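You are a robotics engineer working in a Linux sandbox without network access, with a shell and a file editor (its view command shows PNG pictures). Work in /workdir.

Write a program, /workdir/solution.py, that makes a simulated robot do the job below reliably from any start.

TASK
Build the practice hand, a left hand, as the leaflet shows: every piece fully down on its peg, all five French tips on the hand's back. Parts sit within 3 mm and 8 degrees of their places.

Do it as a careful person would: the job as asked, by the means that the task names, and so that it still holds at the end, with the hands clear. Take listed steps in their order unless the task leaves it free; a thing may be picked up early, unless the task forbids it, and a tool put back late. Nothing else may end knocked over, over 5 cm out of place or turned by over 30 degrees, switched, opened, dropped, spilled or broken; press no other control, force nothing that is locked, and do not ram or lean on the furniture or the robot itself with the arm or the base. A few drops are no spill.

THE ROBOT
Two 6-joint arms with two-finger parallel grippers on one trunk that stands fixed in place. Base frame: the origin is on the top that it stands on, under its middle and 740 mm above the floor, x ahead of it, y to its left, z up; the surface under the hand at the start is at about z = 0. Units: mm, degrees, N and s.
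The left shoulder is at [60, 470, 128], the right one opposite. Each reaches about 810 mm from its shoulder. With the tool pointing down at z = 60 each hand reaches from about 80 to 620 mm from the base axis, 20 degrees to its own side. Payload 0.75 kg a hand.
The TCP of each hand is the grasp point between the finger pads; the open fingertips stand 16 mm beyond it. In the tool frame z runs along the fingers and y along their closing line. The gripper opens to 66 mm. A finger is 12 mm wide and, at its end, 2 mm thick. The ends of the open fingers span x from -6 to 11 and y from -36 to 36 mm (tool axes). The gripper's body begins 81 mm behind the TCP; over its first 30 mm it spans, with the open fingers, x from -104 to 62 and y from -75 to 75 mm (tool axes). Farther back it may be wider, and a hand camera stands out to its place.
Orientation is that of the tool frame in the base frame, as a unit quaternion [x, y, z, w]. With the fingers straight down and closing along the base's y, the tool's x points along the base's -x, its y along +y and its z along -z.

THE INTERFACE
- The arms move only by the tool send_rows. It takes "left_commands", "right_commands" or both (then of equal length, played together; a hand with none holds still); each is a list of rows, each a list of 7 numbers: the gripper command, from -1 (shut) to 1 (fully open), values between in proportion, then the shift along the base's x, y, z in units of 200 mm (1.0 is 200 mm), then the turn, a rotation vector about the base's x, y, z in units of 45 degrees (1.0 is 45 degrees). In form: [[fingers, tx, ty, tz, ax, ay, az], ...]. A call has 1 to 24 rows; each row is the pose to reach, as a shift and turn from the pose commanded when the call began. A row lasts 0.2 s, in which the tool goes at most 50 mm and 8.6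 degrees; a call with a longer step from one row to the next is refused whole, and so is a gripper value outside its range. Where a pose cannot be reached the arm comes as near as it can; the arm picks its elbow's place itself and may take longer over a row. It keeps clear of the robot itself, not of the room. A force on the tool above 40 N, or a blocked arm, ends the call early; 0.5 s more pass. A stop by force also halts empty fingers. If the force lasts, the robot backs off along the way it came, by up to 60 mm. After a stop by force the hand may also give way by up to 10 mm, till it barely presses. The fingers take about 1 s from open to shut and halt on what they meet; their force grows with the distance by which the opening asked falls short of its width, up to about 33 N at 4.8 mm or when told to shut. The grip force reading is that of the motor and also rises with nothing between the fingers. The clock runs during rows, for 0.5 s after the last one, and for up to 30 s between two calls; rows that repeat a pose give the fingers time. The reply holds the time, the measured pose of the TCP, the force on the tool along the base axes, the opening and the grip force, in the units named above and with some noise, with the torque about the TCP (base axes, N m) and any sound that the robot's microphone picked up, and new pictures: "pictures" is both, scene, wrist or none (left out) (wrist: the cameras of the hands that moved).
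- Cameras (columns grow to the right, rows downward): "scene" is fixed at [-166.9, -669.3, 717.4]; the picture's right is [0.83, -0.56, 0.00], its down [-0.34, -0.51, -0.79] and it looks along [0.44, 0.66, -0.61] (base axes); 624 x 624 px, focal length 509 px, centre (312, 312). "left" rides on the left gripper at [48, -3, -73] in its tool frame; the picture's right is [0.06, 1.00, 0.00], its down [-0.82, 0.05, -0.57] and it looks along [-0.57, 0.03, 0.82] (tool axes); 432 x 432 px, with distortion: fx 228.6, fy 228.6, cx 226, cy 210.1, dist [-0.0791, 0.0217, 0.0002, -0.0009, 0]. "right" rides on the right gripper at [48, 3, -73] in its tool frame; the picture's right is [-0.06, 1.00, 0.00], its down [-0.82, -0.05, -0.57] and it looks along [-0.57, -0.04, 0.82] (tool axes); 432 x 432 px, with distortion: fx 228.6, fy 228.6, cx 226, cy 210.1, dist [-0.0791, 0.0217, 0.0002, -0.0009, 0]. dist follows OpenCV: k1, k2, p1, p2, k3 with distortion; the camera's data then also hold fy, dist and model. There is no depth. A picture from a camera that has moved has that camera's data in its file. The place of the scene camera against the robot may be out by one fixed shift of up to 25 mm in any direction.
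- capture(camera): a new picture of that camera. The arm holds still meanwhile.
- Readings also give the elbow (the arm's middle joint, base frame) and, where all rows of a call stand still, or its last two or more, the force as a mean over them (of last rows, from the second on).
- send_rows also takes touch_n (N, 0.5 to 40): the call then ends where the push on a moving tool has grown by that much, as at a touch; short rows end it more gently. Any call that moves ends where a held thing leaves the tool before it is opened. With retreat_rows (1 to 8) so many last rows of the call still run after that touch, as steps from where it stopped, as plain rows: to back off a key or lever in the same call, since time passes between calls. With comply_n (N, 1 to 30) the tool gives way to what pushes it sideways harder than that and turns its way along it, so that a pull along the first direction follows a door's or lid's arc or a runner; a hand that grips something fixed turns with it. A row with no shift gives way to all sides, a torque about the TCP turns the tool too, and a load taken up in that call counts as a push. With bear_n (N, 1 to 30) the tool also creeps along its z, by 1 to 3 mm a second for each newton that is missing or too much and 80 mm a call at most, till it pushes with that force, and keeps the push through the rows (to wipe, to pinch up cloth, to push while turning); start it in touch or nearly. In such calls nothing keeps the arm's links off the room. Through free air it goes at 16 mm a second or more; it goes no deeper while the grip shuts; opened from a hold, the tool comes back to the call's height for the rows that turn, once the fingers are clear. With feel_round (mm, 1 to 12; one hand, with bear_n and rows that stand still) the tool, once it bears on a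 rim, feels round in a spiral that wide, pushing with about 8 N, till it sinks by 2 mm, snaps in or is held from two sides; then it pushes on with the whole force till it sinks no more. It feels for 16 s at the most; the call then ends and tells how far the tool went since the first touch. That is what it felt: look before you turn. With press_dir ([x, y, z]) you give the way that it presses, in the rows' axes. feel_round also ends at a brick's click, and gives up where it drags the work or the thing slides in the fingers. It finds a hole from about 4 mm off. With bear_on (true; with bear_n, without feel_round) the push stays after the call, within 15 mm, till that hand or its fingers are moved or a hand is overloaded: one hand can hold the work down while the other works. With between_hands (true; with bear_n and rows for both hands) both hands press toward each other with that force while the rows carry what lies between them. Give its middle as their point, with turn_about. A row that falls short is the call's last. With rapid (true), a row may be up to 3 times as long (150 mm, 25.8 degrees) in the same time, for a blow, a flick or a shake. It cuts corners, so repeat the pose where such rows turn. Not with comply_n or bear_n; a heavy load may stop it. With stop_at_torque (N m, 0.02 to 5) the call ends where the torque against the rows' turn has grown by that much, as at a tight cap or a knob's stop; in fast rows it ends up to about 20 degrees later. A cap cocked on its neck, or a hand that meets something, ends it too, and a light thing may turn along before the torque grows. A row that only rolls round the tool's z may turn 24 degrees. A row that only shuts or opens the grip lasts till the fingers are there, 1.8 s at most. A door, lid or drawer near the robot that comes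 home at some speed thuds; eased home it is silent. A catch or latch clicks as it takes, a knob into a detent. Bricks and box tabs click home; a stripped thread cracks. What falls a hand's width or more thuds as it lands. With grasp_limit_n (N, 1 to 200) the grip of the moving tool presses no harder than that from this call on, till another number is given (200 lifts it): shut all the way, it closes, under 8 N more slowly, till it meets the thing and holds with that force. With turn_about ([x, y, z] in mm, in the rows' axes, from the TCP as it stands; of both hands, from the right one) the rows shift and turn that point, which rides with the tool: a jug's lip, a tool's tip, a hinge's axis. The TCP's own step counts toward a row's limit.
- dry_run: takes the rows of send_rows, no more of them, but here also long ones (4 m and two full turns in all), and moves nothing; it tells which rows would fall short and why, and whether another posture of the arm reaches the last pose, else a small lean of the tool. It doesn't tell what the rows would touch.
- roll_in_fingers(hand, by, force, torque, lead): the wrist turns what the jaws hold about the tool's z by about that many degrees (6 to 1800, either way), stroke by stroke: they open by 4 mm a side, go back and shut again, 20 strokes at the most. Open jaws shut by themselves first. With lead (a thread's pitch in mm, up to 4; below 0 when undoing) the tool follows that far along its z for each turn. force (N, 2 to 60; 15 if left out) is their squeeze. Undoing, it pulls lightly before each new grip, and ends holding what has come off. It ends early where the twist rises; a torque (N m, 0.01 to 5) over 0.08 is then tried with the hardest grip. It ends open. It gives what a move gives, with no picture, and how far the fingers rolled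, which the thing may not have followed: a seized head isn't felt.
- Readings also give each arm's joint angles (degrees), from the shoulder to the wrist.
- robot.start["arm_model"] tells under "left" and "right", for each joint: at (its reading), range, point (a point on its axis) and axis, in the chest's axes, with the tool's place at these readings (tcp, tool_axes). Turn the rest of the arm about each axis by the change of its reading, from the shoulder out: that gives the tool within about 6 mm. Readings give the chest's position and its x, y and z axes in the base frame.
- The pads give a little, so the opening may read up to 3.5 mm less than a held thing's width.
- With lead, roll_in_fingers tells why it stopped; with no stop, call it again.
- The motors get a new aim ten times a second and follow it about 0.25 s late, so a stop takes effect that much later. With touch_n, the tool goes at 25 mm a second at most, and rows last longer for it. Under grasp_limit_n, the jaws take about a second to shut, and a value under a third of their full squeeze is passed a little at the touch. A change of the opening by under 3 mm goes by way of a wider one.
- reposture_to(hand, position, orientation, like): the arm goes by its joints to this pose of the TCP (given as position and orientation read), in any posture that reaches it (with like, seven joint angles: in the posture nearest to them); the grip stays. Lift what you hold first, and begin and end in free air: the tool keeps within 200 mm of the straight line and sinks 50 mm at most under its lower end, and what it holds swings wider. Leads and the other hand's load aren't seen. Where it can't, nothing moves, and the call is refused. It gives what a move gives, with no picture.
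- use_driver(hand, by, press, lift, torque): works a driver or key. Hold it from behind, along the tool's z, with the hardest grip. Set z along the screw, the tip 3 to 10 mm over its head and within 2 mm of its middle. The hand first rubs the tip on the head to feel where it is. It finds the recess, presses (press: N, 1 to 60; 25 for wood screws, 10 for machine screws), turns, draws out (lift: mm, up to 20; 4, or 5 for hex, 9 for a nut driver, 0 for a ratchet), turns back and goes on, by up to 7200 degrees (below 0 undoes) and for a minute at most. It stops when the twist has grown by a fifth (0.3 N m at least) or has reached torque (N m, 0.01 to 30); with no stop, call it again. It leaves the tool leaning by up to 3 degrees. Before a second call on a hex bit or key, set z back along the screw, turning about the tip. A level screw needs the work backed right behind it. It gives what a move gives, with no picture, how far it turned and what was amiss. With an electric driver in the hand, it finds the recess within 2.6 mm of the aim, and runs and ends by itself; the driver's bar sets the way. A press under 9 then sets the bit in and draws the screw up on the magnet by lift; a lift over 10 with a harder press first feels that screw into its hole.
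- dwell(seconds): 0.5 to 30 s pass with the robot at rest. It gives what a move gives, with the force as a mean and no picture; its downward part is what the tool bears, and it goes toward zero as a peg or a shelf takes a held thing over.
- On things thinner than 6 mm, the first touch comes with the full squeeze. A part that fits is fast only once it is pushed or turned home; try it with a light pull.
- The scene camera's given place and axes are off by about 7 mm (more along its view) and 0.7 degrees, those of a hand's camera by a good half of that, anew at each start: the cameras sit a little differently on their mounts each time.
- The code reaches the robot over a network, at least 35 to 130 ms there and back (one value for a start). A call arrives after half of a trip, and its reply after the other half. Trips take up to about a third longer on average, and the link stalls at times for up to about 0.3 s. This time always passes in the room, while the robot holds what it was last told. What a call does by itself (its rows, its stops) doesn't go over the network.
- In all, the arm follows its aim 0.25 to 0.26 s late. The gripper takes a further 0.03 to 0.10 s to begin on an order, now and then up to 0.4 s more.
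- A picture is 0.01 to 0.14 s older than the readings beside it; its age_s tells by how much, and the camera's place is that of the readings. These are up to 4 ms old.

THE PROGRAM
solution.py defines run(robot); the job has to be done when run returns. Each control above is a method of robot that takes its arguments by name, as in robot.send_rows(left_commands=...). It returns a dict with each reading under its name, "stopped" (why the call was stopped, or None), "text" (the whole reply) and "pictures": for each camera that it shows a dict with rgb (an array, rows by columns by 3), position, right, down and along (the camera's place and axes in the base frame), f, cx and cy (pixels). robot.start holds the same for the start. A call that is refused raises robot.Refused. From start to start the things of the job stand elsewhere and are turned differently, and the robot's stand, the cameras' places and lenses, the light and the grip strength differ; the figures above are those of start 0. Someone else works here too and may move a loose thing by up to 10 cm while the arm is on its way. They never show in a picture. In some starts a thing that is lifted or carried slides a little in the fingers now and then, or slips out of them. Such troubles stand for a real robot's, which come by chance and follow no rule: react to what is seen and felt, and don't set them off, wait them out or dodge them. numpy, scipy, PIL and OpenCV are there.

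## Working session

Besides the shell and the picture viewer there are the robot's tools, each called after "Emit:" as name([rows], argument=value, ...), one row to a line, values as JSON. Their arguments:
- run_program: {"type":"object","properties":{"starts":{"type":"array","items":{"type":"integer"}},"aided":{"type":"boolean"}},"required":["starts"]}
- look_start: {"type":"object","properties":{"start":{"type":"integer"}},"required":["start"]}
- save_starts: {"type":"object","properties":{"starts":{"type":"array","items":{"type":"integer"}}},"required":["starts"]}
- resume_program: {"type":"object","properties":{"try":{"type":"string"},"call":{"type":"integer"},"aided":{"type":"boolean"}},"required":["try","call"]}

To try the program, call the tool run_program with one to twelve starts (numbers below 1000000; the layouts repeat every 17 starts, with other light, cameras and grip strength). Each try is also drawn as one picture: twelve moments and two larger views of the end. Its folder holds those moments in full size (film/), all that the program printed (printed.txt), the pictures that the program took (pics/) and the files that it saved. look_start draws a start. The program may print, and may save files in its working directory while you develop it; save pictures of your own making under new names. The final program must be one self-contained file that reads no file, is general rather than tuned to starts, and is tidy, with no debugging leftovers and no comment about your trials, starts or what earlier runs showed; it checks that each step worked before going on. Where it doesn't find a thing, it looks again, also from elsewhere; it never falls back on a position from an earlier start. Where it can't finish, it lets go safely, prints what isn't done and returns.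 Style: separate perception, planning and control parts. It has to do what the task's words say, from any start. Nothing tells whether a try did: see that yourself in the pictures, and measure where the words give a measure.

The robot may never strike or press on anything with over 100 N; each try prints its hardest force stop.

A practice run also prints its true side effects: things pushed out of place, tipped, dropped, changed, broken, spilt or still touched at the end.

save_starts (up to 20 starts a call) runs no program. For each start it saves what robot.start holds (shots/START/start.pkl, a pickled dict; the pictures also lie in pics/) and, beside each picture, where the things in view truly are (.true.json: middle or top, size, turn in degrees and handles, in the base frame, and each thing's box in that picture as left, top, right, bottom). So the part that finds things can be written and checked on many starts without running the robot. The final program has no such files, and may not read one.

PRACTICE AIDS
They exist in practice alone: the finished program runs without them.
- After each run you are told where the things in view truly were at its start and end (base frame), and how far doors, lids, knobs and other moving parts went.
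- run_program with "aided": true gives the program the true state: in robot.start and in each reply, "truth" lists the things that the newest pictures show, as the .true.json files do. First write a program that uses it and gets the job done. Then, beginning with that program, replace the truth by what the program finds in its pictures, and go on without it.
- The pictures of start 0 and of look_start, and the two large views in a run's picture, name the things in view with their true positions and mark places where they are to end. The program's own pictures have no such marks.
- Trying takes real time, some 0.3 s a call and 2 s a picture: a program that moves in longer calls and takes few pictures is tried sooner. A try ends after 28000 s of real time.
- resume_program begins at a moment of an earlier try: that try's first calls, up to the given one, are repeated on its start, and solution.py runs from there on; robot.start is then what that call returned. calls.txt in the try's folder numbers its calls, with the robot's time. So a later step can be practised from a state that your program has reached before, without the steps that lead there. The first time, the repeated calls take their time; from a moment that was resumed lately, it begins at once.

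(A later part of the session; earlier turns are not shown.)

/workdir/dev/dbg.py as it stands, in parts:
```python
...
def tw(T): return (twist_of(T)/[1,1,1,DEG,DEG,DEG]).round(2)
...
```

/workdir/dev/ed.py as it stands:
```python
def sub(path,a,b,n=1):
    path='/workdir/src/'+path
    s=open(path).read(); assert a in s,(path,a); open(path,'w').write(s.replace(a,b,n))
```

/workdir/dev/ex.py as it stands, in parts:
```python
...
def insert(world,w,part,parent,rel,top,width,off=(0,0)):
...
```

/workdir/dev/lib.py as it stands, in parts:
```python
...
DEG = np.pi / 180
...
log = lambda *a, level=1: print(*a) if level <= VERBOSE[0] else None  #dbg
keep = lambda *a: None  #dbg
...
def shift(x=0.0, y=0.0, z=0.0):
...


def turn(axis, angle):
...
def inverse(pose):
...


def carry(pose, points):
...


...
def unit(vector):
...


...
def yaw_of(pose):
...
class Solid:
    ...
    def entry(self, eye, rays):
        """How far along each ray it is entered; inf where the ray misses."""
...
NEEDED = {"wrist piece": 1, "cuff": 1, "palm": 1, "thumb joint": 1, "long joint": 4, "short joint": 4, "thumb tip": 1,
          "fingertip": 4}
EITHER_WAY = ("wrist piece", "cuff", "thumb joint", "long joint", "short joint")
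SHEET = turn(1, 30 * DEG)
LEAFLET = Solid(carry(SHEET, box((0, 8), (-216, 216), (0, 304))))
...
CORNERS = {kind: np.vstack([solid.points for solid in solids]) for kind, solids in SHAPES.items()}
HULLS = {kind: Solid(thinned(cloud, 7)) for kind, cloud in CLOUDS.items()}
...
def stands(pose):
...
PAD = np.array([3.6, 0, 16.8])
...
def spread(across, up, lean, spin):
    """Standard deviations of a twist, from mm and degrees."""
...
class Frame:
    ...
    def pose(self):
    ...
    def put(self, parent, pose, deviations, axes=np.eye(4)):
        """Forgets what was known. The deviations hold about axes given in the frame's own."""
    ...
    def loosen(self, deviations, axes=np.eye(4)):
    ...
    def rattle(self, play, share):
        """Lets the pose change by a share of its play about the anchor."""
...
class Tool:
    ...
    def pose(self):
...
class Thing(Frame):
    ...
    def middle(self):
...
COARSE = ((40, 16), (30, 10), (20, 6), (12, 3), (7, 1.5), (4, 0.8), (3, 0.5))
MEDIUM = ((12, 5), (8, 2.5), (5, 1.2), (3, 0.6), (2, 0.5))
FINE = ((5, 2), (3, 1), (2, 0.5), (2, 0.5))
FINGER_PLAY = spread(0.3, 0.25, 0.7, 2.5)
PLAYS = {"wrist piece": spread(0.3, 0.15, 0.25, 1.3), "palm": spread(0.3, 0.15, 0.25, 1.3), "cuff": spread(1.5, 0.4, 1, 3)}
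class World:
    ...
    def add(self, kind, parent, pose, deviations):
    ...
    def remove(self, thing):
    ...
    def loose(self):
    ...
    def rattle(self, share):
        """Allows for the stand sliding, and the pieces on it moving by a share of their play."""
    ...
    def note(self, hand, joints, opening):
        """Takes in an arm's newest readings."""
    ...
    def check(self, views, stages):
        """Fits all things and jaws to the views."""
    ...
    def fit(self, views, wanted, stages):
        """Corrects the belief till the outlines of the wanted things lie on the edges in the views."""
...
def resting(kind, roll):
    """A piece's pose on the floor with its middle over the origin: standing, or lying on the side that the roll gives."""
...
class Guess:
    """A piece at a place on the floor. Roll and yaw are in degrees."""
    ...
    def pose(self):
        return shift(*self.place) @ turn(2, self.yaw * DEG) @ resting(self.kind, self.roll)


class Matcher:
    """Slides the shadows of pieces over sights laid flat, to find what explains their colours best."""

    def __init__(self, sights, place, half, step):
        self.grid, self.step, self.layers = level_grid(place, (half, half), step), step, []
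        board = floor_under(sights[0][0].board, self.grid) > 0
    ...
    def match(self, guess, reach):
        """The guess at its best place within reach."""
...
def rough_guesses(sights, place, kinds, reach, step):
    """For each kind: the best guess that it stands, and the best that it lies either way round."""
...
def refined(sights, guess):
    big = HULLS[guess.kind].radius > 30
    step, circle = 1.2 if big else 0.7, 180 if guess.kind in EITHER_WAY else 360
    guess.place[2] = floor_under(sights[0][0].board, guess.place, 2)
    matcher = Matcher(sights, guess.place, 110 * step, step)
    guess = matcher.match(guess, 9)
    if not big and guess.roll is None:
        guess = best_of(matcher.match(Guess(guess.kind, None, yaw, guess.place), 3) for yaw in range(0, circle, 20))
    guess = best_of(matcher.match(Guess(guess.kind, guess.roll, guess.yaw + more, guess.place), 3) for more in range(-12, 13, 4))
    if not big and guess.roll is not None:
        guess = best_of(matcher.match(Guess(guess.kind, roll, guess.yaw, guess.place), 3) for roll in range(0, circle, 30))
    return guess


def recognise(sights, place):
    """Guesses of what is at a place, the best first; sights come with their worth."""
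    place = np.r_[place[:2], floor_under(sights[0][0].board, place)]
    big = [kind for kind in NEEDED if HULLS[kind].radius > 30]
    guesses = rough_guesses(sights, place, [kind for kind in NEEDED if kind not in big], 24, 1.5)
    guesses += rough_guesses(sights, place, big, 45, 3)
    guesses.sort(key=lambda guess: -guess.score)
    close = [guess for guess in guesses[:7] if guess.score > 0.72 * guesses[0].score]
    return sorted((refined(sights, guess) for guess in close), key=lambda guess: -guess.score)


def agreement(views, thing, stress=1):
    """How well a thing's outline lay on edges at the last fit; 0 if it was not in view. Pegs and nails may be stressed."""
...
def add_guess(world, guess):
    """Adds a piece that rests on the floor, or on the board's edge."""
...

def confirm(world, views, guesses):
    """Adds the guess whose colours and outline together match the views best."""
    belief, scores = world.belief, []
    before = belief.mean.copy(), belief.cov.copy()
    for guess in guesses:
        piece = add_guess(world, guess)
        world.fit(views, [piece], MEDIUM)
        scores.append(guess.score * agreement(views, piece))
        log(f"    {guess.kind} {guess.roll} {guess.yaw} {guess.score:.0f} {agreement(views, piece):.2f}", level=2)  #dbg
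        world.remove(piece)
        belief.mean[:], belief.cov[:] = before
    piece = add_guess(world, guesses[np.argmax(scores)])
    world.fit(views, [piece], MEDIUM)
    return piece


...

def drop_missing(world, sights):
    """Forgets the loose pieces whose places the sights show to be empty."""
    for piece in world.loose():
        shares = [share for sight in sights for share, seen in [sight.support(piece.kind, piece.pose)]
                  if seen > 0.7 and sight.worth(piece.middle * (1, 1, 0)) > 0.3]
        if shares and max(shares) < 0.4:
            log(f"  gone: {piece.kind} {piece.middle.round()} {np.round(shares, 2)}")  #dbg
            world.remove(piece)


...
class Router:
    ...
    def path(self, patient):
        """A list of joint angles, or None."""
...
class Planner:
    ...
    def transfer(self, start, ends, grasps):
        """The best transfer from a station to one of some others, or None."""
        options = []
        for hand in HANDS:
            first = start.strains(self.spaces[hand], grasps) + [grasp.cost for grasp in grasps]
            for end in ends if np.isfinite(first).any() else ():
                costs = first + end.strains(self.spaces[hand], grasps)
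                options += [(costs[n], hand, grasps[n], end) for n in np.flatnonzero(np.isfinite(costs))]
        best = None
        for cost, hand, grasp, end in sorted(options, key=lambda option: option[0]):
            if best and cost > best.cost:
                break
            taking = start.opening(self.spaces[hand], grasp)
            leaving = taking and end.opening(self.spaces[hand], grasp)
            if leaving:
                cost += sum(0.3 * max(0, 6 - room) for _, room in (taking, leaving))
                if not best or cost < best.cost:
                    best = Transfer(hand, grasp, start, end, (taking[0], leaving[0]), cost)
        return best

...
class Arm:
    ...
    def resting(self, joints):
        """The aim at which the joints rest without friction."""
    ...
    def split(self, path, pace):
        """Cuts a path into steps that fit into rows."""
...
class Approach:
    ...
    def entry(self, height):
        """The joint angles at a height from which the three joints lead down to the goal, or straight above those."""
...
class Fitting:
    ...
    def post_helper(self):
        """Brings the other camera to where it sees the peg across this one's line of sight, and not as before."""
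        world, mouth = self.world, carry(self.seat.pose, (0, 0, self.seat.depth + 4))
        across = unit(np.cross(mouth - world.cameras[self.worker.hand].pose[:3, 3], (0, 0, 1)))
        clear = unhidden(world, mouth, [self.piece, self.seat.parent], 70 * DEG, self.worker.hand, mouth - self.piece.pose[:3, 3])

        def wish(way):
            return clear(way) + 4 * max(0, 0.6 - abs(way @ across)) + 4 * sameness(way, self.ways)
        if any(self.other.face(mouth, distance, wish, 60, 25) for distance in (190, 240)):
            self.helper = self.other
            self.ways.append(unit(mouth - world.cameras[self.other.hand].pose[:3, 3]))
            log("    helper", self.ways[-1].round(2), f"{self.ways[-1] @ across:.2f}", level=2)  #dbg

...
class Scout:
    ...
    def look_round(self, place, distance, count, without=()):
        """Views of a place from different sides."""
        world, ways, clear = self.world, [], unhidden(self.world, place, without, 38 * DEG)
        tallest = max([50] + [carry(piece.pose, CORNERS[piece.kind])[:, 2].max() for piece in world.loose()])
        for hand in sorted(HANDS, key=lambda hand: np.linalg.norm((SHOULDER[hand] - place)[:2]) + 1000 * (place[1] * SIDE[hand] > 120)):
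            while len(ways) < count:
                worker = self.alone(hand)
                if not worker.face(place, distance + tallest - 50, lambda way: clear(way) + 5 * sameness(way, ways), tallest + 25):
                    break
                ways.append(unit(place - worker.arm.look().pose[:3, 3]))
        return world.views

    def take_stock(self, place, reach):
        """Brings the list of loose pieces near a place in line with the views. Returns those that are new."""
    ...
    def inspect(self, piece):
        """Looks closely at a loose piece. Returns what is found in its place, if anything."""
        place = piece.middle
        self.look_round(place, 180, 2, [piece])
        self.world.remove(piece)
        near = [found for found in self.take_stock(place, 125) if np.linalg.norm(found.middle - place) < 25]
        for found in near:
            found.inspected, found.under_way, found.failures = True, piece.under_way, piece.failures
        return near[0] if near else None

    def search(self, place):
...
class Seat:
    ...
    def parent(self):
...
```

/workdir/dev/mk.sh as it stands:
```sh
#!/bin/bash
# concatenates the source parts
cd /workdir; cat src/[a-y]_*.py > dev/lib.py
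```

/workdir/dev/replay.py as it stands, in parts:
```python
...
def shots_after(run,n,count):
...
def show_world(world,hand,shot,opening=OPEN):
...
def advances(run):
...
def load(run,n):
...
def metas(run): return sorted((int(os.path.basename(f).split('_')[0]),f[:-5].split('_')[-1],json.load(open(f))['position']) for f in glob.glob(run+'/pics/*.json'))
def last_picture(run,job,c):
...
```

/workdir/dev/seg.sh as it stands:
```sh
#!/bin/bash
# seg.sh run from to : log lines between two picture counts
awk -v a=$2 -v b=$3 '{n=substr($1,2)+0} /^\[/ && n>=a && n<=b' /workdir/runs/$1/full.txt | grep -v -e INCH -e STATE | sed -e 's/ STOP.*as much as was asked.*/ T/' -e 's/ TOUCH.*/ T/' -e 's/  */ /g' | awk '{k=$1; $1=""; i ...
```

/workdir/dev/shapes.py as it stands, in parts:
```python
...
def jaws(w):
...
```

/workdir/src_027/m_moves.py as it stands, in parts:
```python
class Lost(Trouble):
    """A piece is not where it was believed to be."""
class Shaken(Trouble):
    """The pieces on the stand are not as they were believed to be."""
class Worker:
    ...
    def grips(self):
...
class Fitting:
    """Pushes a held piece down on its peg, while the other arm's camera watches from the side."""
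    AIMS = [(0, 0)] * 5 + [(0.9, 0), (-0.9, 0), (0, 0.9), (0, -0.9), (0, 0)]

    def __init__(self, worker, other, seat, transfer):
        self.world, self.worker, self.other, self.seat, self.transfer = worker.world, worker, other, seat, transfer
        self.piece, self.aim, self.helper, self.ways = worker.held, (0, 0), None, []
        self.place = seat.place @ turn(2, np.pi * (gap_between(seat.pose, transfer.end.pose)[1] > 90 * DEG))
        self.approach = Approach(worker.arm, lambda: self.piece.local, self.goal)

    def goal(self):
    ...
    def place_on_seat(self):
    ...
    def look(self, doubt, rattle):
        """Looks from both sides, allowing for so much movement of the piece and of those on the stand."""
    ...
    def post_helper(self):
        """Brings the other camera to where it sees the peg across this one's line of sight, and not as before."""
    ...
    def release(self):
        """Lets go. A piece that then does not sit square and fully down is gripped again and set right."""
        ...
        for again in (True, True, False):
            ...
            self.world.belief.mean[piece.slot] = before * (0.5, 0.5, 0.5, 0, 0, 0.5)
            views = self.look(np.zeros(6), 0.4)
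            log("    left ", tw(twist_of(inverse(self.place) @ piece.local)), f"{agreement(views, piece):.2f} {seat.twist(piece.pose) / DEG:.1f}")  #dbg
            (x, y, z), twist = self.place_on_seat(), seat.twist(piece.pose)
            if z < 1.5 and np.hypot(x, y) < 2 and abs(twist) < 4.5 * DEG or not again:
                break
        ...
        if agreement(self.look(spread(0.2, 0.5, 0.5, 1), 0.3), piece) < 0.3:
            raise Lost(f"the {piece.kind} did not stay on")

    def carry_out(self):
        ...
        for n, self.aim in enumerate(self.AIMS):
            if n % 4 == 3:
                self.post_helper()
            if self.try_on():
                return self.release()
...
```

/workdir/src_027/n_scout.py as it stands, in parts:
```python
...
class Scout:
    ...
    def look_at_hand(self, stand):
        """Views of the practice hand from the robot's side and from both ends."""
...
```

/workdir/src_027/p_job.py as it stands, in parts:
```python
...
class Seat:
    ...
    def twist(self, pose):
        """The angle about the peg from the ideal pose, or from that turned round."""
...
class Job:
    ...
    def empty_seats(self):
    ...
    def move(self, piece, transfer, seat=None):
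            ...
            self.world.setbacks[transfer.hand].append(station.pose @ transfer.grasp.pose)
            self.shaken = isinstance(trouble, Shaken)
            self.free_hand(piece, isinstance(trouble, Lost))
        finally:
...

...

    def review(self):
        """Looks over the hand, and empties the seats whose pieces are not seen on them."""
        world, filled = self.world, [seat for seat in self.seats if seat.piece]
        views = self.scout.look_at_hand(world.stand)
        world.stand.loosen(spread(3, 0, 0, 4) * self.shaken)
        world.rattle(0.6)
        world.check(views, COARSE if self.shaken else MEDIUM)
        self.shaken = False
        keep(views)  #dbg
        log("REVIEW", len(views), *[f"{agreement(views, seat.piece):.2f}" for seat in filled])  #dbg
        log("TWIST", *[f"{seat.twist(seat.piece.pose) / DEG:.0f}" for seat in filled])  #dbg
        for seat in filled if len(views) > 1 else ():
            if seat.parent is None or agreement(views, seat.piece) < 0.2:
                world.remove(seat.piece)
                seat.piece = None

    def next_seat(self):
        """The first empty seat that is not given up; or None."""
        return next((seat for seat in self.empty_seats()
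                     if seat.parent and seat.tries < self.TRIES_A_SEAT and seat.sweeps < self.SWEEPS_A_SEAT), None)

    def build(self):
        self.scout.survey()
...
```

```bash
cd /workdir && python - <<'E'
import sys; sys.path.insert(0,'dev')
from ed import sub
# spin search
sub('f_finding.py','''        return shift(*self.place) @ turn(2, self.yaw * DEG) @ resting(self.kind, self.roll)
''','''        return shift(*self.place) @ turn(2, self.yaw * DEG) @ resting(self.kind, self.roll)

    def spun(self, angle):
        """The same, turned about the piece's own axis."""
        if self.roll is None:
            return Guess(self.kind, None, self.yaw + angle, self.place)
        return Guess(self.kind, self.roll + angle, self.yaw, self.place)
''')
s=open('src/f_finding.py').read()
a=s.index('def confirm('); b=s.index('def drop_missing(')
s=s[:a]+'''def trial_fit(world, views, guess, stress=1):
    """How well a guess's outline can be fitted to the views. The belief stays as it was."""
    before = world.belief.mean.copy(), world.belief.cov.copy()
    piece = add_guess(world, guess)
    world.fit(views, [piece], MEDIUM)
    world.remove(piece)
    world.belief.mean[:], world.belief.cov[:] = before
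    log(f"    {guess.kind} {guess.roll} {guess.yaw} {guess.score:.0f} {agreement(views, piece, stress):.2f}", level=2)  #dbg
    return agreement(views, piece, stress)


def confirm(world, views, guesses):
    """Adds the guess whose colours and outline together match best. A joint is nearly round, so its peg tells its turn."""
    best = max(guesses, key=lambda guess: guess.score * trial_fit(world, views, guess))
    if best.kind.endswith("joint"):
        best = max(map(best.spun, range(0, 180, 20)), key=lambda guess: trial_fit(world, views, guess, 100))
    piece = add_guess(world, best)
    world.fit(views, [piece], MEDIUM)
    return piece


def refit_held(world, views, piece):
    """Fits a held piece anew, as it may have slid, swung or spun between the jaws. Tells how well its outline was found."""
    belief, pad, anchor, tries = world.belief, shift(*PAD), piece.anchor, []
    piece.loosen(np.array([1.5, 0.2, 1.5, 1.5 * DEG, 4 * DEG, 1.5 * DEG]), inverse(piece.local) @ pad)
    before, down = (belief.mean.copy(), belief.cov.copy()), unit(-piece.parent.pose[2, :3] * (1, 0, 1))
    starts = [(anchor, 0)] + [(shift(*slide * down) @ anchor, 0.06) for slide in (4, 8)]
    for way in (-DEG, DEG):
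        starts += [(pad @ turn(1, way * swing) @ inverse(pad) @ anchor, 0.06 + 0.001 * swing) for swing in (10, 20, 32, 45, 60, 75)]
        starts += [(anchor @ turn(2, way * spin), 0.06 + 0.002 * spin) for spin in (15, 30)]
    for piece.anchor, doubt in starts:
        belief.mean[:], belief.cov[:] = before
        world.check(views, MEDIUM)
        tries.append((agreement(views, piece, 2) - doubt, agreement(views, piece), piece.anchor, belief.mean.copy(), belief.cov.copy()))
        if tries[0][0] > 0.55:
            break
    _, score, piece.anchor, belief.mean[:], belief.cov[:] = max(tries, key=lambda entry: entry[0])
    log("      held", int(np.argmax([entry[0] for entry in tries])), *[f"{entry[0]:.2f}" for entry in tries], level=2)  #dbg
    if len(tries) > 1: world.fit(views, [piece], FINE[-1:])  #dbg
    return score


def sits_on(world, views, seat):
    """Adds and returns a piece on a seat, if the views show one there."""
    before = world.belief.mean.copy(), world.belief.cov.copy()
    piece = world.add(seat.kind, seat.parent, seat.place, PLAYS.get(seat.kind, FINGER_PLAY))
    world.check(views, MEDIUM)
    log(f"    ON? {seat.name} {agreement(views, piece):.2f}")  #dbg
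    if agreement(views, piece) > 0.45:
        return piece
    world.remove(piece)
    world.belief.mean[:], world.belief.cov[:] = before
    return None


'''+s[b:]
open('src/f_finding.py','w').write(s)
sub('f_finding.py','''    big = [kind for kind in NEEDED if HULLS[kind].radius > 30]
    guesses = rough_guesses(sights, place, [kind for kind in NEEDED if kind not in big], 24, 1.5)
    guesses += rough_guesses(sights, place, big, 45, 3)
''','''    guesses = rough_guesses(sights, place, [kind for kind in NEEDED if kind not in BIG], 24, 1.5)
    guesses += rough_guesses(sights, place, BIG, 72, 3)
''')
sub('f_finding.py','''    big = HULLS[guess.kind].radius > 30
''','''    big = guess.kind in BIG
''')
sub('b_models.py','''SHEET = turn''','''BIG = ("wrist piece", "cuff", "palm")
SHEET = turn''')
sub('n_scout.py','''        place = piece.middle
        self.look_round(place, 180, 2, [piece])
        self.world.remove(piece)
        near = [found for found in self.take_stock(place, 125) if np.linalg.norm(found.middle - place) < 25]
        for found in near:
            found.inspected, found.under_way, found.failures = True, piece.under_way, piece.failures
        return near[0] if near else None
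''','''        world, place = self.world, piece.middle
        views = self.look_round(place, 180, 2, [piece])
        piece.loosen(spread(2, 1, 1, 3))
        world.check(views, MEDIUM)
        log(f"    as known {agreement(views, piece):.2f}", level=2)  #dbg
        if piece.kind not in BIG or agreement(views, piece) < 0.6:
            world.remove(piece)
        fresh = [piece, *self.take_stock(place, 125)]
        for found in world.loose():
            if found in fresh and agreement(views, found) < 0.25:
                world.remove(found)
            elif found in fresh and np.linalg.norm(found.middle - place) < 25:
                found.inspected, found.under_way, found.failures = True, piece.under_way, piece.failures
                return found
        return None
''')
sub('n_scout.py','''        tallest = max([50] + [carry(piece.pose, CORNERS[piece.kind])[:, 2].max() for piece in world.loose()])
''','''        unknown = 50 if any(thing.kind == "palm" for thing in world.things) else 110
        tallest = max([unknown] + [carry(piece.pose, CORNERS[piece.kind])[:, 2].max() for piece in world.loose()])
''')
sub('m_moves.py','for distance in (190, 240)):','for distance in (190, 240, 300)):')
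E
bash dev/mk.sh; cd dev; python - <<'E'
from lib import *
print({k:round(HULLS[k].radius) for k in NEEDED})
E
```

```text
{'wrist piece': 42, 'cuff': 34, 'palm': 61, 'thumb joint': 23, 'long joint': 25, 'short joint': 18, 'thumb tip': 21, 'fingertip': 18}
```

```bash
cd /workdir && python - <<'E'
import sys; sys.path.insert(0,'dev')
from ed import sub
sub('n_scout.py','''        fresh = [piece, *self.take_stock(place, 125)]
        for found in world.loose():
            if found in fresh and agreement(views, found) < 0.25:
                world.remove(found)
            elif found in fresh and np.linalg.norm(found.middle - place) < 25:
                found.inspected, found.under_way, found.failures = True, piece.under_way, piece.failures
                return found
        return None
''','''        best = None
        for found in [thing for thing in (*self.take_stock(place, 125), piece) if thing in world.things]:
            if agreement(views, found) < 0.25:
                world.remove(found)
            elif not best and np.linalg.norm(found.middle - place) < 25:
                best, found.inspected, found.under_way, found.failures = found, True, piece.under_way, piece.failures
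        return best
''')
sub('m_moves.py','''            views = self.look(np.zeros(6), 0.4)
''','''            views = self.look(np.zeros(6), 0.4)
            if self.place_on_seat()[2] < -2.5:
                piece.put(seat.parent, self.place, FINGER_PLAY)
''')
sub('m_moves.py','''            raise Lost(f"the {piece.kind} did not stay on")''','''            raise Shaken(f"the {piece.kind} is not seen in its place")''')
sub('m_moves.py','''    AIMS = [(0, 0)] * 5 + [(0.9, 0), (-0.9, 0), (0, 0.9), (0, -0.9), (0, 0)]''','''    AIMS = [(0, 0)] * 4 + [(0.9, 0), (-0.9, 0), (0, 0.9), (0, -0.9)]''')
sub('m_moves.py','''            if n % 4 == 3:
                self.post_helper()
''','''            if n % 3 == 2:
                self.post_helper()
''')
sub('p_job.py','''            self.shaken = isinstance(trouble, Shaken)
''','''            at_seat = station.seat and np.linalg.norm((piece.pose - station.pose)[:3, 3]) < 50
            self.shaken = isinstance(trouble, Shaken) or at_seat and not worker.grips()
''')
s=open('src/p_job.py').read()
a=s.index('    def review('); b=s.index('    def next_seat(')
s=s[:a]+'''    def review(self):
        """Looks over the hand, and brings the seats in line with what is seen on them."""
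        world, views = self.world, self.scout.look_at_hand(self.world.stand)
        world.stand.loosen(spread(3, 0, 0, 4) * self.shaken)
        world.rattle(0.6)
        world.check(views, COARSE if self.shaken else MEDIUM)
        self.shaken = False
        for seat in self.empty_seats():
            if seat.parent and seat.tries:
                seat.piece = sits_on(world, views, seat)
        world.check(views, FINE)
        filled = [seat for seat in self.seats if seat.piece]
        keep(views)  #dbg
        log("REVIEW", len(views), *[f"{agreement(views, seat.piece):.2f}" for seat in filled])  #dbg
        log("TWIST", *[f"{seat.twist(seat.piece.pose) / DEG:.0f}" for seat in filled])  #dbg
        for seat in filled if len(views) > 1 else ():
            if seat.parent is None or agreement(views, seat.piece) < 0.2:
                self.astray.append(seat.piece.middle)
                world.remove(seat.piece)
                seat.piece = None

'''+s[b:]
open('src/p_job.py','w').write(s)
E
bash dev/mk.sh
```

```text
(no output)
```

```bash
cd /workdir && python - <<'E'
import sys; sys.path.insert(0,'dev')
from ed import sub
sub('p_job.py','''        for seat in filled if len(views) > 1 else ():
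            if seat.parent is None or agreement(views, seat.piece) < 0.2:
''','''        for seat in reversed(filled) if len(views) > 1 else ():
            if agreement(views, seat.piece) < 0.25 and not any(thing.parent is seat.piece for thing in world.things):
''')
E
bash dev/mk.sh; cd dev; cat > t43.py <<'E'
from replay import *
lib.log=lambda *a,**k: print('     ',*a)
def fake_round(job,run,c,count):
    def look_round(place,distance,n,without=()):
        for h,s in shots_after(run,c,count): show_world(job.world,h,s)
        return job.world.views
    job.scout.look_round=look_round
for run,n in (('027_start22',3),('027_start9',3)):
  for forget in (0,1):
    run='/workdir/runs/'+run.split('/')[-1]
    c,job=load(run,n); w=job.world; fake_round(job,run,last_picture(run,job,c),2)
    p=[p for p in w.loose() if p.kind=='palm'][0]; t=time.process_time()
    if forget: p.anchor=p.anchor@turn(2,1.0)
    f=job.scout.inspect(p); print(run,n,f and (f.kind,f.middle.round(),stands(f.pose)),f is p,round(time.process_time()-t,1))
run='/workdir/runs/027_start29'
for n,L in advances(run):
    if any('REVIEW' in l for l in L): print(n,L[0][:20])
E
python t43.py
```

```text
          as known 0.82
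/workdir/runs/027_start22 3 ('palm', array([ 346., -293.,   51.]), np.True_) True 1.6
          as known 0.03
          palm None 136 10979 0.83
/workdir/runs/027_start22 3 ('palm', array([ 345., -293.,   51.]), np.True_) False 2.2
          as known 0.83
/workdir/runs/027_start9 3 ('palm', array([ 350., -249.,   51.]), np.True_) True 1.8
          as known 0.03
          palm None 108 4106 0.84
          palm 90 144 3860 0.11
          palm 270 208 3819 0.19
          palm 90 324 3745 0.08
          palm 270 380 3558 0.06
/workdir/runs/027_start9 3 ('palm', array([ 351., -249.,   51.]), np.True_) False 3.1
19 [213]     fingertip 
20 [222]     fingertip 
27 [245]     fingertip 
```

```bash
cd /workdir/dev; cat > t44.py <<'E'
from replay import *
lib.log=lambda *a,**k: print('     ',*a)
for run,n0,n1 in (('027_start29',19,20),('027_start22',17,18)):
    run='/workdir/runs/'+run
    c,job=load(run,n1); last=last_picture(run,job,c)
    ks=[k for k,_,_ in metas(run) if k<=last][-5]
    c,job=load(run,n0); w=job.world
    def look(stand):
        for h,s in shots_after(run,ks,4):
            o='left' if h=='right' else 'right'; w.note(o,job.workers[o].home,66); show_world(w,h,s)
        return w.views
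    job.scout.look_at_hand=look; job.shaken=True
    for s in job.seats: s.tries=1
    job.review(); print([s.name for s in job.empty_seats()][:3])
E
python t44.py
```

```text
          ON? middle fingertip 0.80
          ON? index fingertip 0.06
      REVIEW 4 0.70 0.86 0.78 0.82 0.71 0.62 0.85 0.69 0.83 0.92 0.94 0.87 0.77 0.86 0.83 0.81
      TWIST 0 -0 1 0 0 1 0 2 -0 1 -0 2 0 -0 -0 -1
['index fingertip']
          ON? palm 0.03
      REVIEW 4 0.80 0.71
      TWIST -0 -0
['palm', 'thumb joint', "little finger's long joint"]
```

```bash
cd /workdir; cat dev/endcmp.py | head -40; ls runs/027_start18 | grep -v -e '^v[0-9]' -e '^adv'; tail -c 1500 runs/027_start18/printed.txt; grep TWIST runs/027*/full.txt | cut -c10-100
```

```text
import sys,glob,json; sys.path.insert(0,'/workdir/dev')
from dbg import *
for d in sorted(glob.glob('/workdir/runs/'+sys.argv[1])):
    spy,job=pickle.load(open(d+'/end.pkl','rb')); w=job.world
    print(d[14:],' '.join('%s%.0f'%(s.kind[0],wrap(yaw_of(s.piece.pose)-90*DEG,np.pi)/DEG) for s in job.seats if s.piece))
calls.txt
end.pkl
film
film.png
full.txt
pics
printed.txt
solution.py
little finger's long joint: the long joint does not go on
The practice hand is built.
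cpu 167
start18/full.txt:[248] TWIST 1 -1 2 2 1 3 4 3 1 3 5 2 3 1 4 4 1
start19/full.txt:[225] TWIST 0 0 1 1 1 0 1 2 1 -1 0 2 1 1 -3 1 -0
start22/full.txt:[48] TWIST 0 -1
start22/full.txt:[238] TWIST 0 -1 0 0 -0 1 -0 0 -2 2 -1 1 -0 -3 2 -3 1
start24/full.txt:[228] TWIST 1 -0 0 -0 -1 1 1 1 -2 1 1 1 -1 -2 1 1 -0
start29/full.txt:[222] TWIST 0 0 -0 0 -0 -0 -0 1 -1 -1 -0 1 -0 -1 -1
start29/full.txt:[232] TWIST 0 0 0 0 -0 0 0 -0 -1 0 0 -0 1 -1 0
start29/full.txt:[257] TWIST 0 -1 0 0 1 2 1 -0 0 1 1 0 -0 0 0
start3/full.txt:[208] TWIST 1 -0 1 1 1 1 1 -0 0 1 1 -2 2 -0 1 2 -6
start31/full.txt:[226] TWIST 0 -1 1 0 1 1 0 2 1 2 0 2 0 1 1 3 -0
start32/full.txt:[209] TWIST 0 -1 1 1 1 -0 1 2 1 -1 1 2 1 1 0 2 1
start34/full.txt:[212] TWIST 1 -2 1 1 0 1 -0 1 -1 1 -1 1 1 -2 1 -1 2
start51/full.txt:[211] TWIST 0 0 1 0 1 1 -0 1 1 0 -1 1 -1 1 0 -1 2
start6/full.txt:[236] TWIST 0 -0 0 0 1 -1 1 1 0 -2 0 1 -0 1 -2 0 0
start9/full.txt:[285] TWIST -0 1 -0 -0 1 0 -1 1 1 1 -1 2 0 3 3 -2 2
```

```bash
cd /workdir; python - <<'E'
import glob,re
import numpy as np
rows=[]
for f in sorted(glob.glob('runs/02[47]*/full.txt')):
    cur=None;L=[]
    for l in open(f):
        if ' MOVE ' in l:
            if len(L)>1: print(f[5:16],cur,L)
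            if L: rows.append((cur,L[-1][-1]))
            cur=l.split('[')[1].split('MOVE ')[1][:18]; L=[]
        m=re.match(r'\[\d+\]\s+left ([-\d. ]+)$',l.strip())
        if m:
            v=list(map(float,m.group(1).split())); L.append((v[0],v[1],v[2],v[-1]))
    if len(L)>1: print(f[5:16],cur,L)
for k in ('wrist','cuff','palm','thumb j','little f','ring f','middle f','index f'):
    v=np.array([t for c,t in rows if c.startswith(k)]); print(k,len(v),v.mean().round(1),v.std().round(1),abs(v).max())
E
bash dev/seg.sh 027_start3 197 208 200 | grep -e left -e MOVE -e felt; grep ' left ' runs/027_start18/full.txt | grep -v -e INCH -e MOVE | cut -c1-70
```

```text
024_start34 cuff cuff  [(-2.1, 0.4, -0.7, 0.4), (-0.8, 0.1, -0.9, 0.4)]
027_start18 middle finger's lo [(0.3, -0.2, -0.8, -5.4), (0.1, 0.0, -0.5, -1.4)]
027_start18 little fingertip f [(0.0, -0.3, 0.3, 5.5), (0.4, 0.1, 0.1, -0.0)]
027_start18 middle fingertip f [(-0.2, 0.2, 0.6, 4.7), (0.7, 0.2, -0.2, 2.0)]
027_start22 middle fingertip f [(-0.4, -0.3, 0.7, 4.6), (-0.4, -0.1, 0.1, -1.5)]
027_start31 middle fingertip f [(0.3, -0.1, 0.1, -4.8), (0.5, 0.1, -0.1, 0.4)]
027_start34 little finger's sh [(0.1, -0.2, 0.1, 4.9), (-0.1, -0.3, -0.2, 2.0)]
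027_start9/ cuff cuff  [(1.6, -1.5, -0.3, -0.6), (1.7, -0.2, -0.2, -0.8)]
wrist 23 -0.0 0.4 1.2
cuff 23 -0.2 0.8 2.5
palm 22 0.2 0.3 1.0
thumb j 22 0.2 0.7 1.2
little f 66 -0.1 1.5 3.2
ring f 66 -0.2 1.4 3.5
middle f 65 0.1 1.0 2.5
index f 42 0.4 1.3 3.2
[197] MOVE index fingertip fingertip [ 262. -233. 18.] True right 1.0 seat |
[204] seen 0.43 0.87 | seen -0.1 -0.1 15.2 -0.4 -0.7 -1.6 0.85 | -0.10 -0.09 1.7 | gate -0.1 -0.1 15.2 -0.4 -0.7 -0.8 True | T | felt 0.5 -0.1 8.4 -0.4 -0.6 -0.8 True | felt -2.7 1.3 2.1 -0.1 0.2 -0.9
[206] seen 0.55 0.73 | seen -0.1 0.2 0.1 0.1 -0.1 -2.7 0.88 | left -0.1 0.2 0.1 0.1 -0.1 -2.7 0.60 -3.2 |
[10]     left  0.1 -0.1 -0.1 -0.3 -0.3 -0.4 0.76 -0.4
[28]     left  0.6 -0.7 0.3 0.2 0.7 -0.6 0.71 -0.6
[41]     left  -0.5 0.5 -0.1 -0.1 0.1 0.7 0.79 0.1
[52]     left  -0.6 0.0 0.2 0.6 -0.3 0.1 0.91 1.0
[91]     left  0.4 0.4 -0.7 0.6 -0.5 -1.1 0.77 -0.5
[102]     left  0.5 0.0 0.7 0.2 -0.0 -1.1 0.90 -0.4
[113]     left  0.3 -0.2 -0.8 0.0 -1.8 -2.9 0.83 -5.4
[114]     left  0.1 0.0 -0.5 0.5 -0.9 0.5 0.85 -1.4
[125]     left  -0.2 -0.3 0.2 -0.6 0.1 0.2 0.73 -0.8
[136]     left  -0.0 -0.3 0.3 -0.4 0.4 0.1 0.85 -1.2
[147]     left  0.5 -0.1 -0.2 0.0 0.4 -1.6 0.83 -2.5
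[158]     left  0.1 -0.3 -0.0 0.5 -0.1 1.0 0.82 0.5
[183]     left  0.2 -0.2 0.3 0.1 -0.6 -0.3 0.89 2.4
[198]     left  0.0 -0.5 0.1 -0.5 0.9 2.1 0.64 1.0
[209]     left  0.0 -0.3 0.3 0.0 -0.2 2.9 0.69 5.5
[210]     left  0.4 0.1 0.1 0.4 -0.8 -2.0 0.62 -0.0
[221]     left  -0.5 -0.4 0.1 -0.2 0.7 1.8 0.76 2.1
[234]     left  -0.2 0.2 0.6 -0.6 -0.1 0.8 0.65 4.7
[235]     left  0.7 0.2 -0.2 -0.1 -0.1 -1.7 0.64 2.0
[246]     left  -0.8 -0.4 0.1 0.1 0.0 -2.1 0.57 -0.6
```

```bash
cd /workdir/dev; cat > t45.py <<'E'
from replay import *
for d in sorted(glob.glob('/workdir/runs/02[47]*')):
    try: spy,job=pickle.load(open(d+'/end.pkl','rb'))
    except Exception as e: continue
    if not hasattr(job,'seats'): continue
    S=[s for s in job.seats if s.piece]
    if len(S)<15: continue
    e=[np.linalg.norm(s.piece.middle-carry(s.ideal,MIDDLES[s.kind])) for s in S]; t=[s.twist(s.piece.pose)/DEG for s in S]
    st=job.world.stand.pose; s0=pickle.load(open(d+'/adv2.pkl','rb'))[1].world.stand.pose
    print(d[14:],'far %.1f %s'%(max(e),S[int(np.argmax(e))].name),'| twist %.1f'%max(t,key=abs),'| stand moved',(st-s0)[:2,3].round(1),'%.1f'%((yaw_of(st)-yaw_of(s0))/DEG), 'yaw %.1f'%(yaw_of(st)/DEG))
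E
python t45.py
```

```text
024_start10 far 3.3 thumb tip | twist 3.0 | stand moved [-0.2  0.5] 0.4 yaw -89.6
024_start11 far 2.5 little fingertip | twist -2.5 | stand moved [-0.4  0.4] -0.4 yaw -90.1
024_start13 far 2.9 thumb tip | twist 3.6 | stand moved [-0.3  1. ] 0.5 yaw -89.4
024_start16 far 2.0 thumb tip | twist 2.6 | stand moved [0.1 0.5] 0.9 yaw -88.5
024_start17 far 2.7 little fingertip | twist 2.7 | stand moved [-0.2  0.9] 0.6 yaw -89.3
024_start2 far 2.5 little fingertip | twist 2.9 | stand moved [0.3 0.3] -0.6 yaw -90.1
024_start3 far 2.5 thumb tip | twist 1.7 | stand moved [-0.2 -0.2] -0.2 yaw -89.9
024_start7 far 2.2 little fingertip | twist -2.0 | stand moved [-0.2 -0.2] -0.3 yaw -90.1
024_start8 far 2.1 little fingertip | twist 2.8 | stand moved [-0.3  0.8] -0.5 yaw -90.1
027_start18 far 2.7 thumb tip | twist 5.0 | stand moved [-0.3 -0.4] 0.4 yaw -89.4
027_start19 far 2.0 little fingertip | twist -2.7 | stand moved [0.2 0.3] 0.7 yaw -89.6
027_start22 far 2.2 little fingertip | twist -2.7 | stand moved [-0.2  0. ] -0.2 yaw -89.5
027_start24 far 1.9 little fingertip | twist -1.9 | stand moved [-0.4  0.3] -0.1 yaw -89.7
027_start29 far 1.8 index fingertip | twist 1.8 | stand moved [-0.   0.6] 0.2 yaw -89.7
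027_start3 far 2.3 little fingertip | twist -5.8 | stand moved [-0.2  0. ] 0.4 yaw -89.3
027_start31 far 1.6 little fingertip | twist 2.9 | stand moved [-0.1  0.6] -0.3 yaw -90.0
027_start32 far 2.1 little fingertip | twist 2.2 | stand moved [0.1 0.6] -0.5 yaw -90.2
027_start34 far 2.3 little fingertip | twist -2.3 | stand moved [-0.2  0.5] 0.5 yaw -89.8
027_start51 far 1.9 little fingertip | twist 2.0 | stand moved [-0.2  0.5] 0.0 yaw -90.0
027_start6 far 2.1 little fingertip | twist -2.1 | stand moved [0.1 0.1] 0.4 yaw -89.5
027_start9 far 2.1 little fingertip | twist 3.2 | stand moved [0.2 0.7] -0.7 yaw -90.5
```

```bash
cd /workdir/dev; cat > t46.py <<'E'
from replay import *
E={}
for d in sorted(glob.glob('/workdir/runs/02[47]*')):
    try: spy,job=pickle.load(open(d+'/end.pkl','rb'))
    except Exception as e: continue
    if not hasattr(job,'seats'): continue
    S=[s for s in job.seats if s.piece]
    if len(S)<17: continue
    for s in S: E.setdefault(s.name,[]).append(np.r_[(job.world.stand.pose[:3,:3].T@(s.piece.middle-carry(s.ideal,MIDDLES[s.kind]))),tw(inverse(s.place)@s.piece.local)])
for k,v in E.items(): v=np.array(v); print(f'{k:30s}',v.mean(0).round(1),v.std(0)[:3].round(1))
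E
python t46.py; ls ../shots/4/pics; python -c "
import json;d=json.load(open('../shots/4/pics/000_scene.true.json'));print(type(d), d.keys() if isinstance(d,dict) else d[:2])" | cut -c1-900
```

```text
wrist piece                    [-0.  -0.1  0.  -0.  -0.1  0.   0.  -0.1  0.4] [0.1 0.1 0.1]
cuff                           [-0.3  0.1  0.5 -0.3  0.1  0.5 -0.1  0.2 -0.9] [0.9 0.6 0.1]
palm                           [-0.1  0.1  0.1  0.1  0.1  0.   0.  -0.1  0.5] [0.1 0.2 0.1]
thumb joint                    [ 0.3  0.9  0.   0.1 -0.   0.   0.1  0.9 -0. ] [0.2 0.8 0.1]
little finger's long joint     [-0.6 -0.6 -0.2 -0.2  0.1 -0.  -0.2 -0.8 -0.3] [0.1 0.6 0.1]
ring finger's long joint       [-0.3 -0.3 -0.  -0.1  0.  -0.  -0.  -0.1 -0.1] [0.2 0.4 0.1]
middle finger's long joint     [-0.3  0.2  0.   0.   0.  -0.  -0.1 -0.1 -0.1] [0.2 0.2 0.1]
index finger's long joint      [-0.2  0.5  0.   0.1  0.  -0.1 -0.  -0.3  0.4] [0.2 0.4 0.1]
little finger's short joint    [-1.3 -0.6 -0.2 -0.2  0.   0.1 -0.1 -0.3 -0.4] [0.2 0.7 0.2]
ring finger's short joint      [-0.4 -0.3 -0.   0.  -0.   0.  -0.1 -0.1 -0.1] [0.2 0.5 0.2]
middle finger's short joint    [-0.4  0.2  0.1  0.  -0.   0.  -0.1 -0.1 -0.1] [0.2 0.3 0.1]
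index finger's short joint     [-0.5  0.6  0.1 -0.   0.  -0.  -0.1 -0.3  0.1] [0.2 0.5 0.2]
thumb tip                      [ 0.9  1.  -0.3  0.2 -0.1  0.  -0.1  0.4 -0.2] [0.7 0.9 0.3]
little fingertip               [-1.9 -0.6 -0.1 -0.1 -0.1  0.2 -0.1  0.  -0.1] [0.2 0.8 0.1]
ring fingertip                 [-0.6 -0.2  0.1 -0.1 -0.   0.1 -0.2 -0.   0.3] [0.3 0.5 0.1]
middle fingertip               [-0.5  0.3  0.2  0.  -0.   0.1 -0.2 -0.1 -0.1] [0.4 0.3 0.1]
index fingertip                [-0.8  0.8  0.3 -0.   0.1  0.2 -0.1 -0.3 -0.9] [0.4 0.6 0.2]
000_left.json
000_left.png
000_left.true.json
000_right.json
000_right.png
000_right.true.json
000_scene.json
000_scene.png
000_scene.true.json
<class 'dict'> dict_keys(['time_s', 'things'])
```

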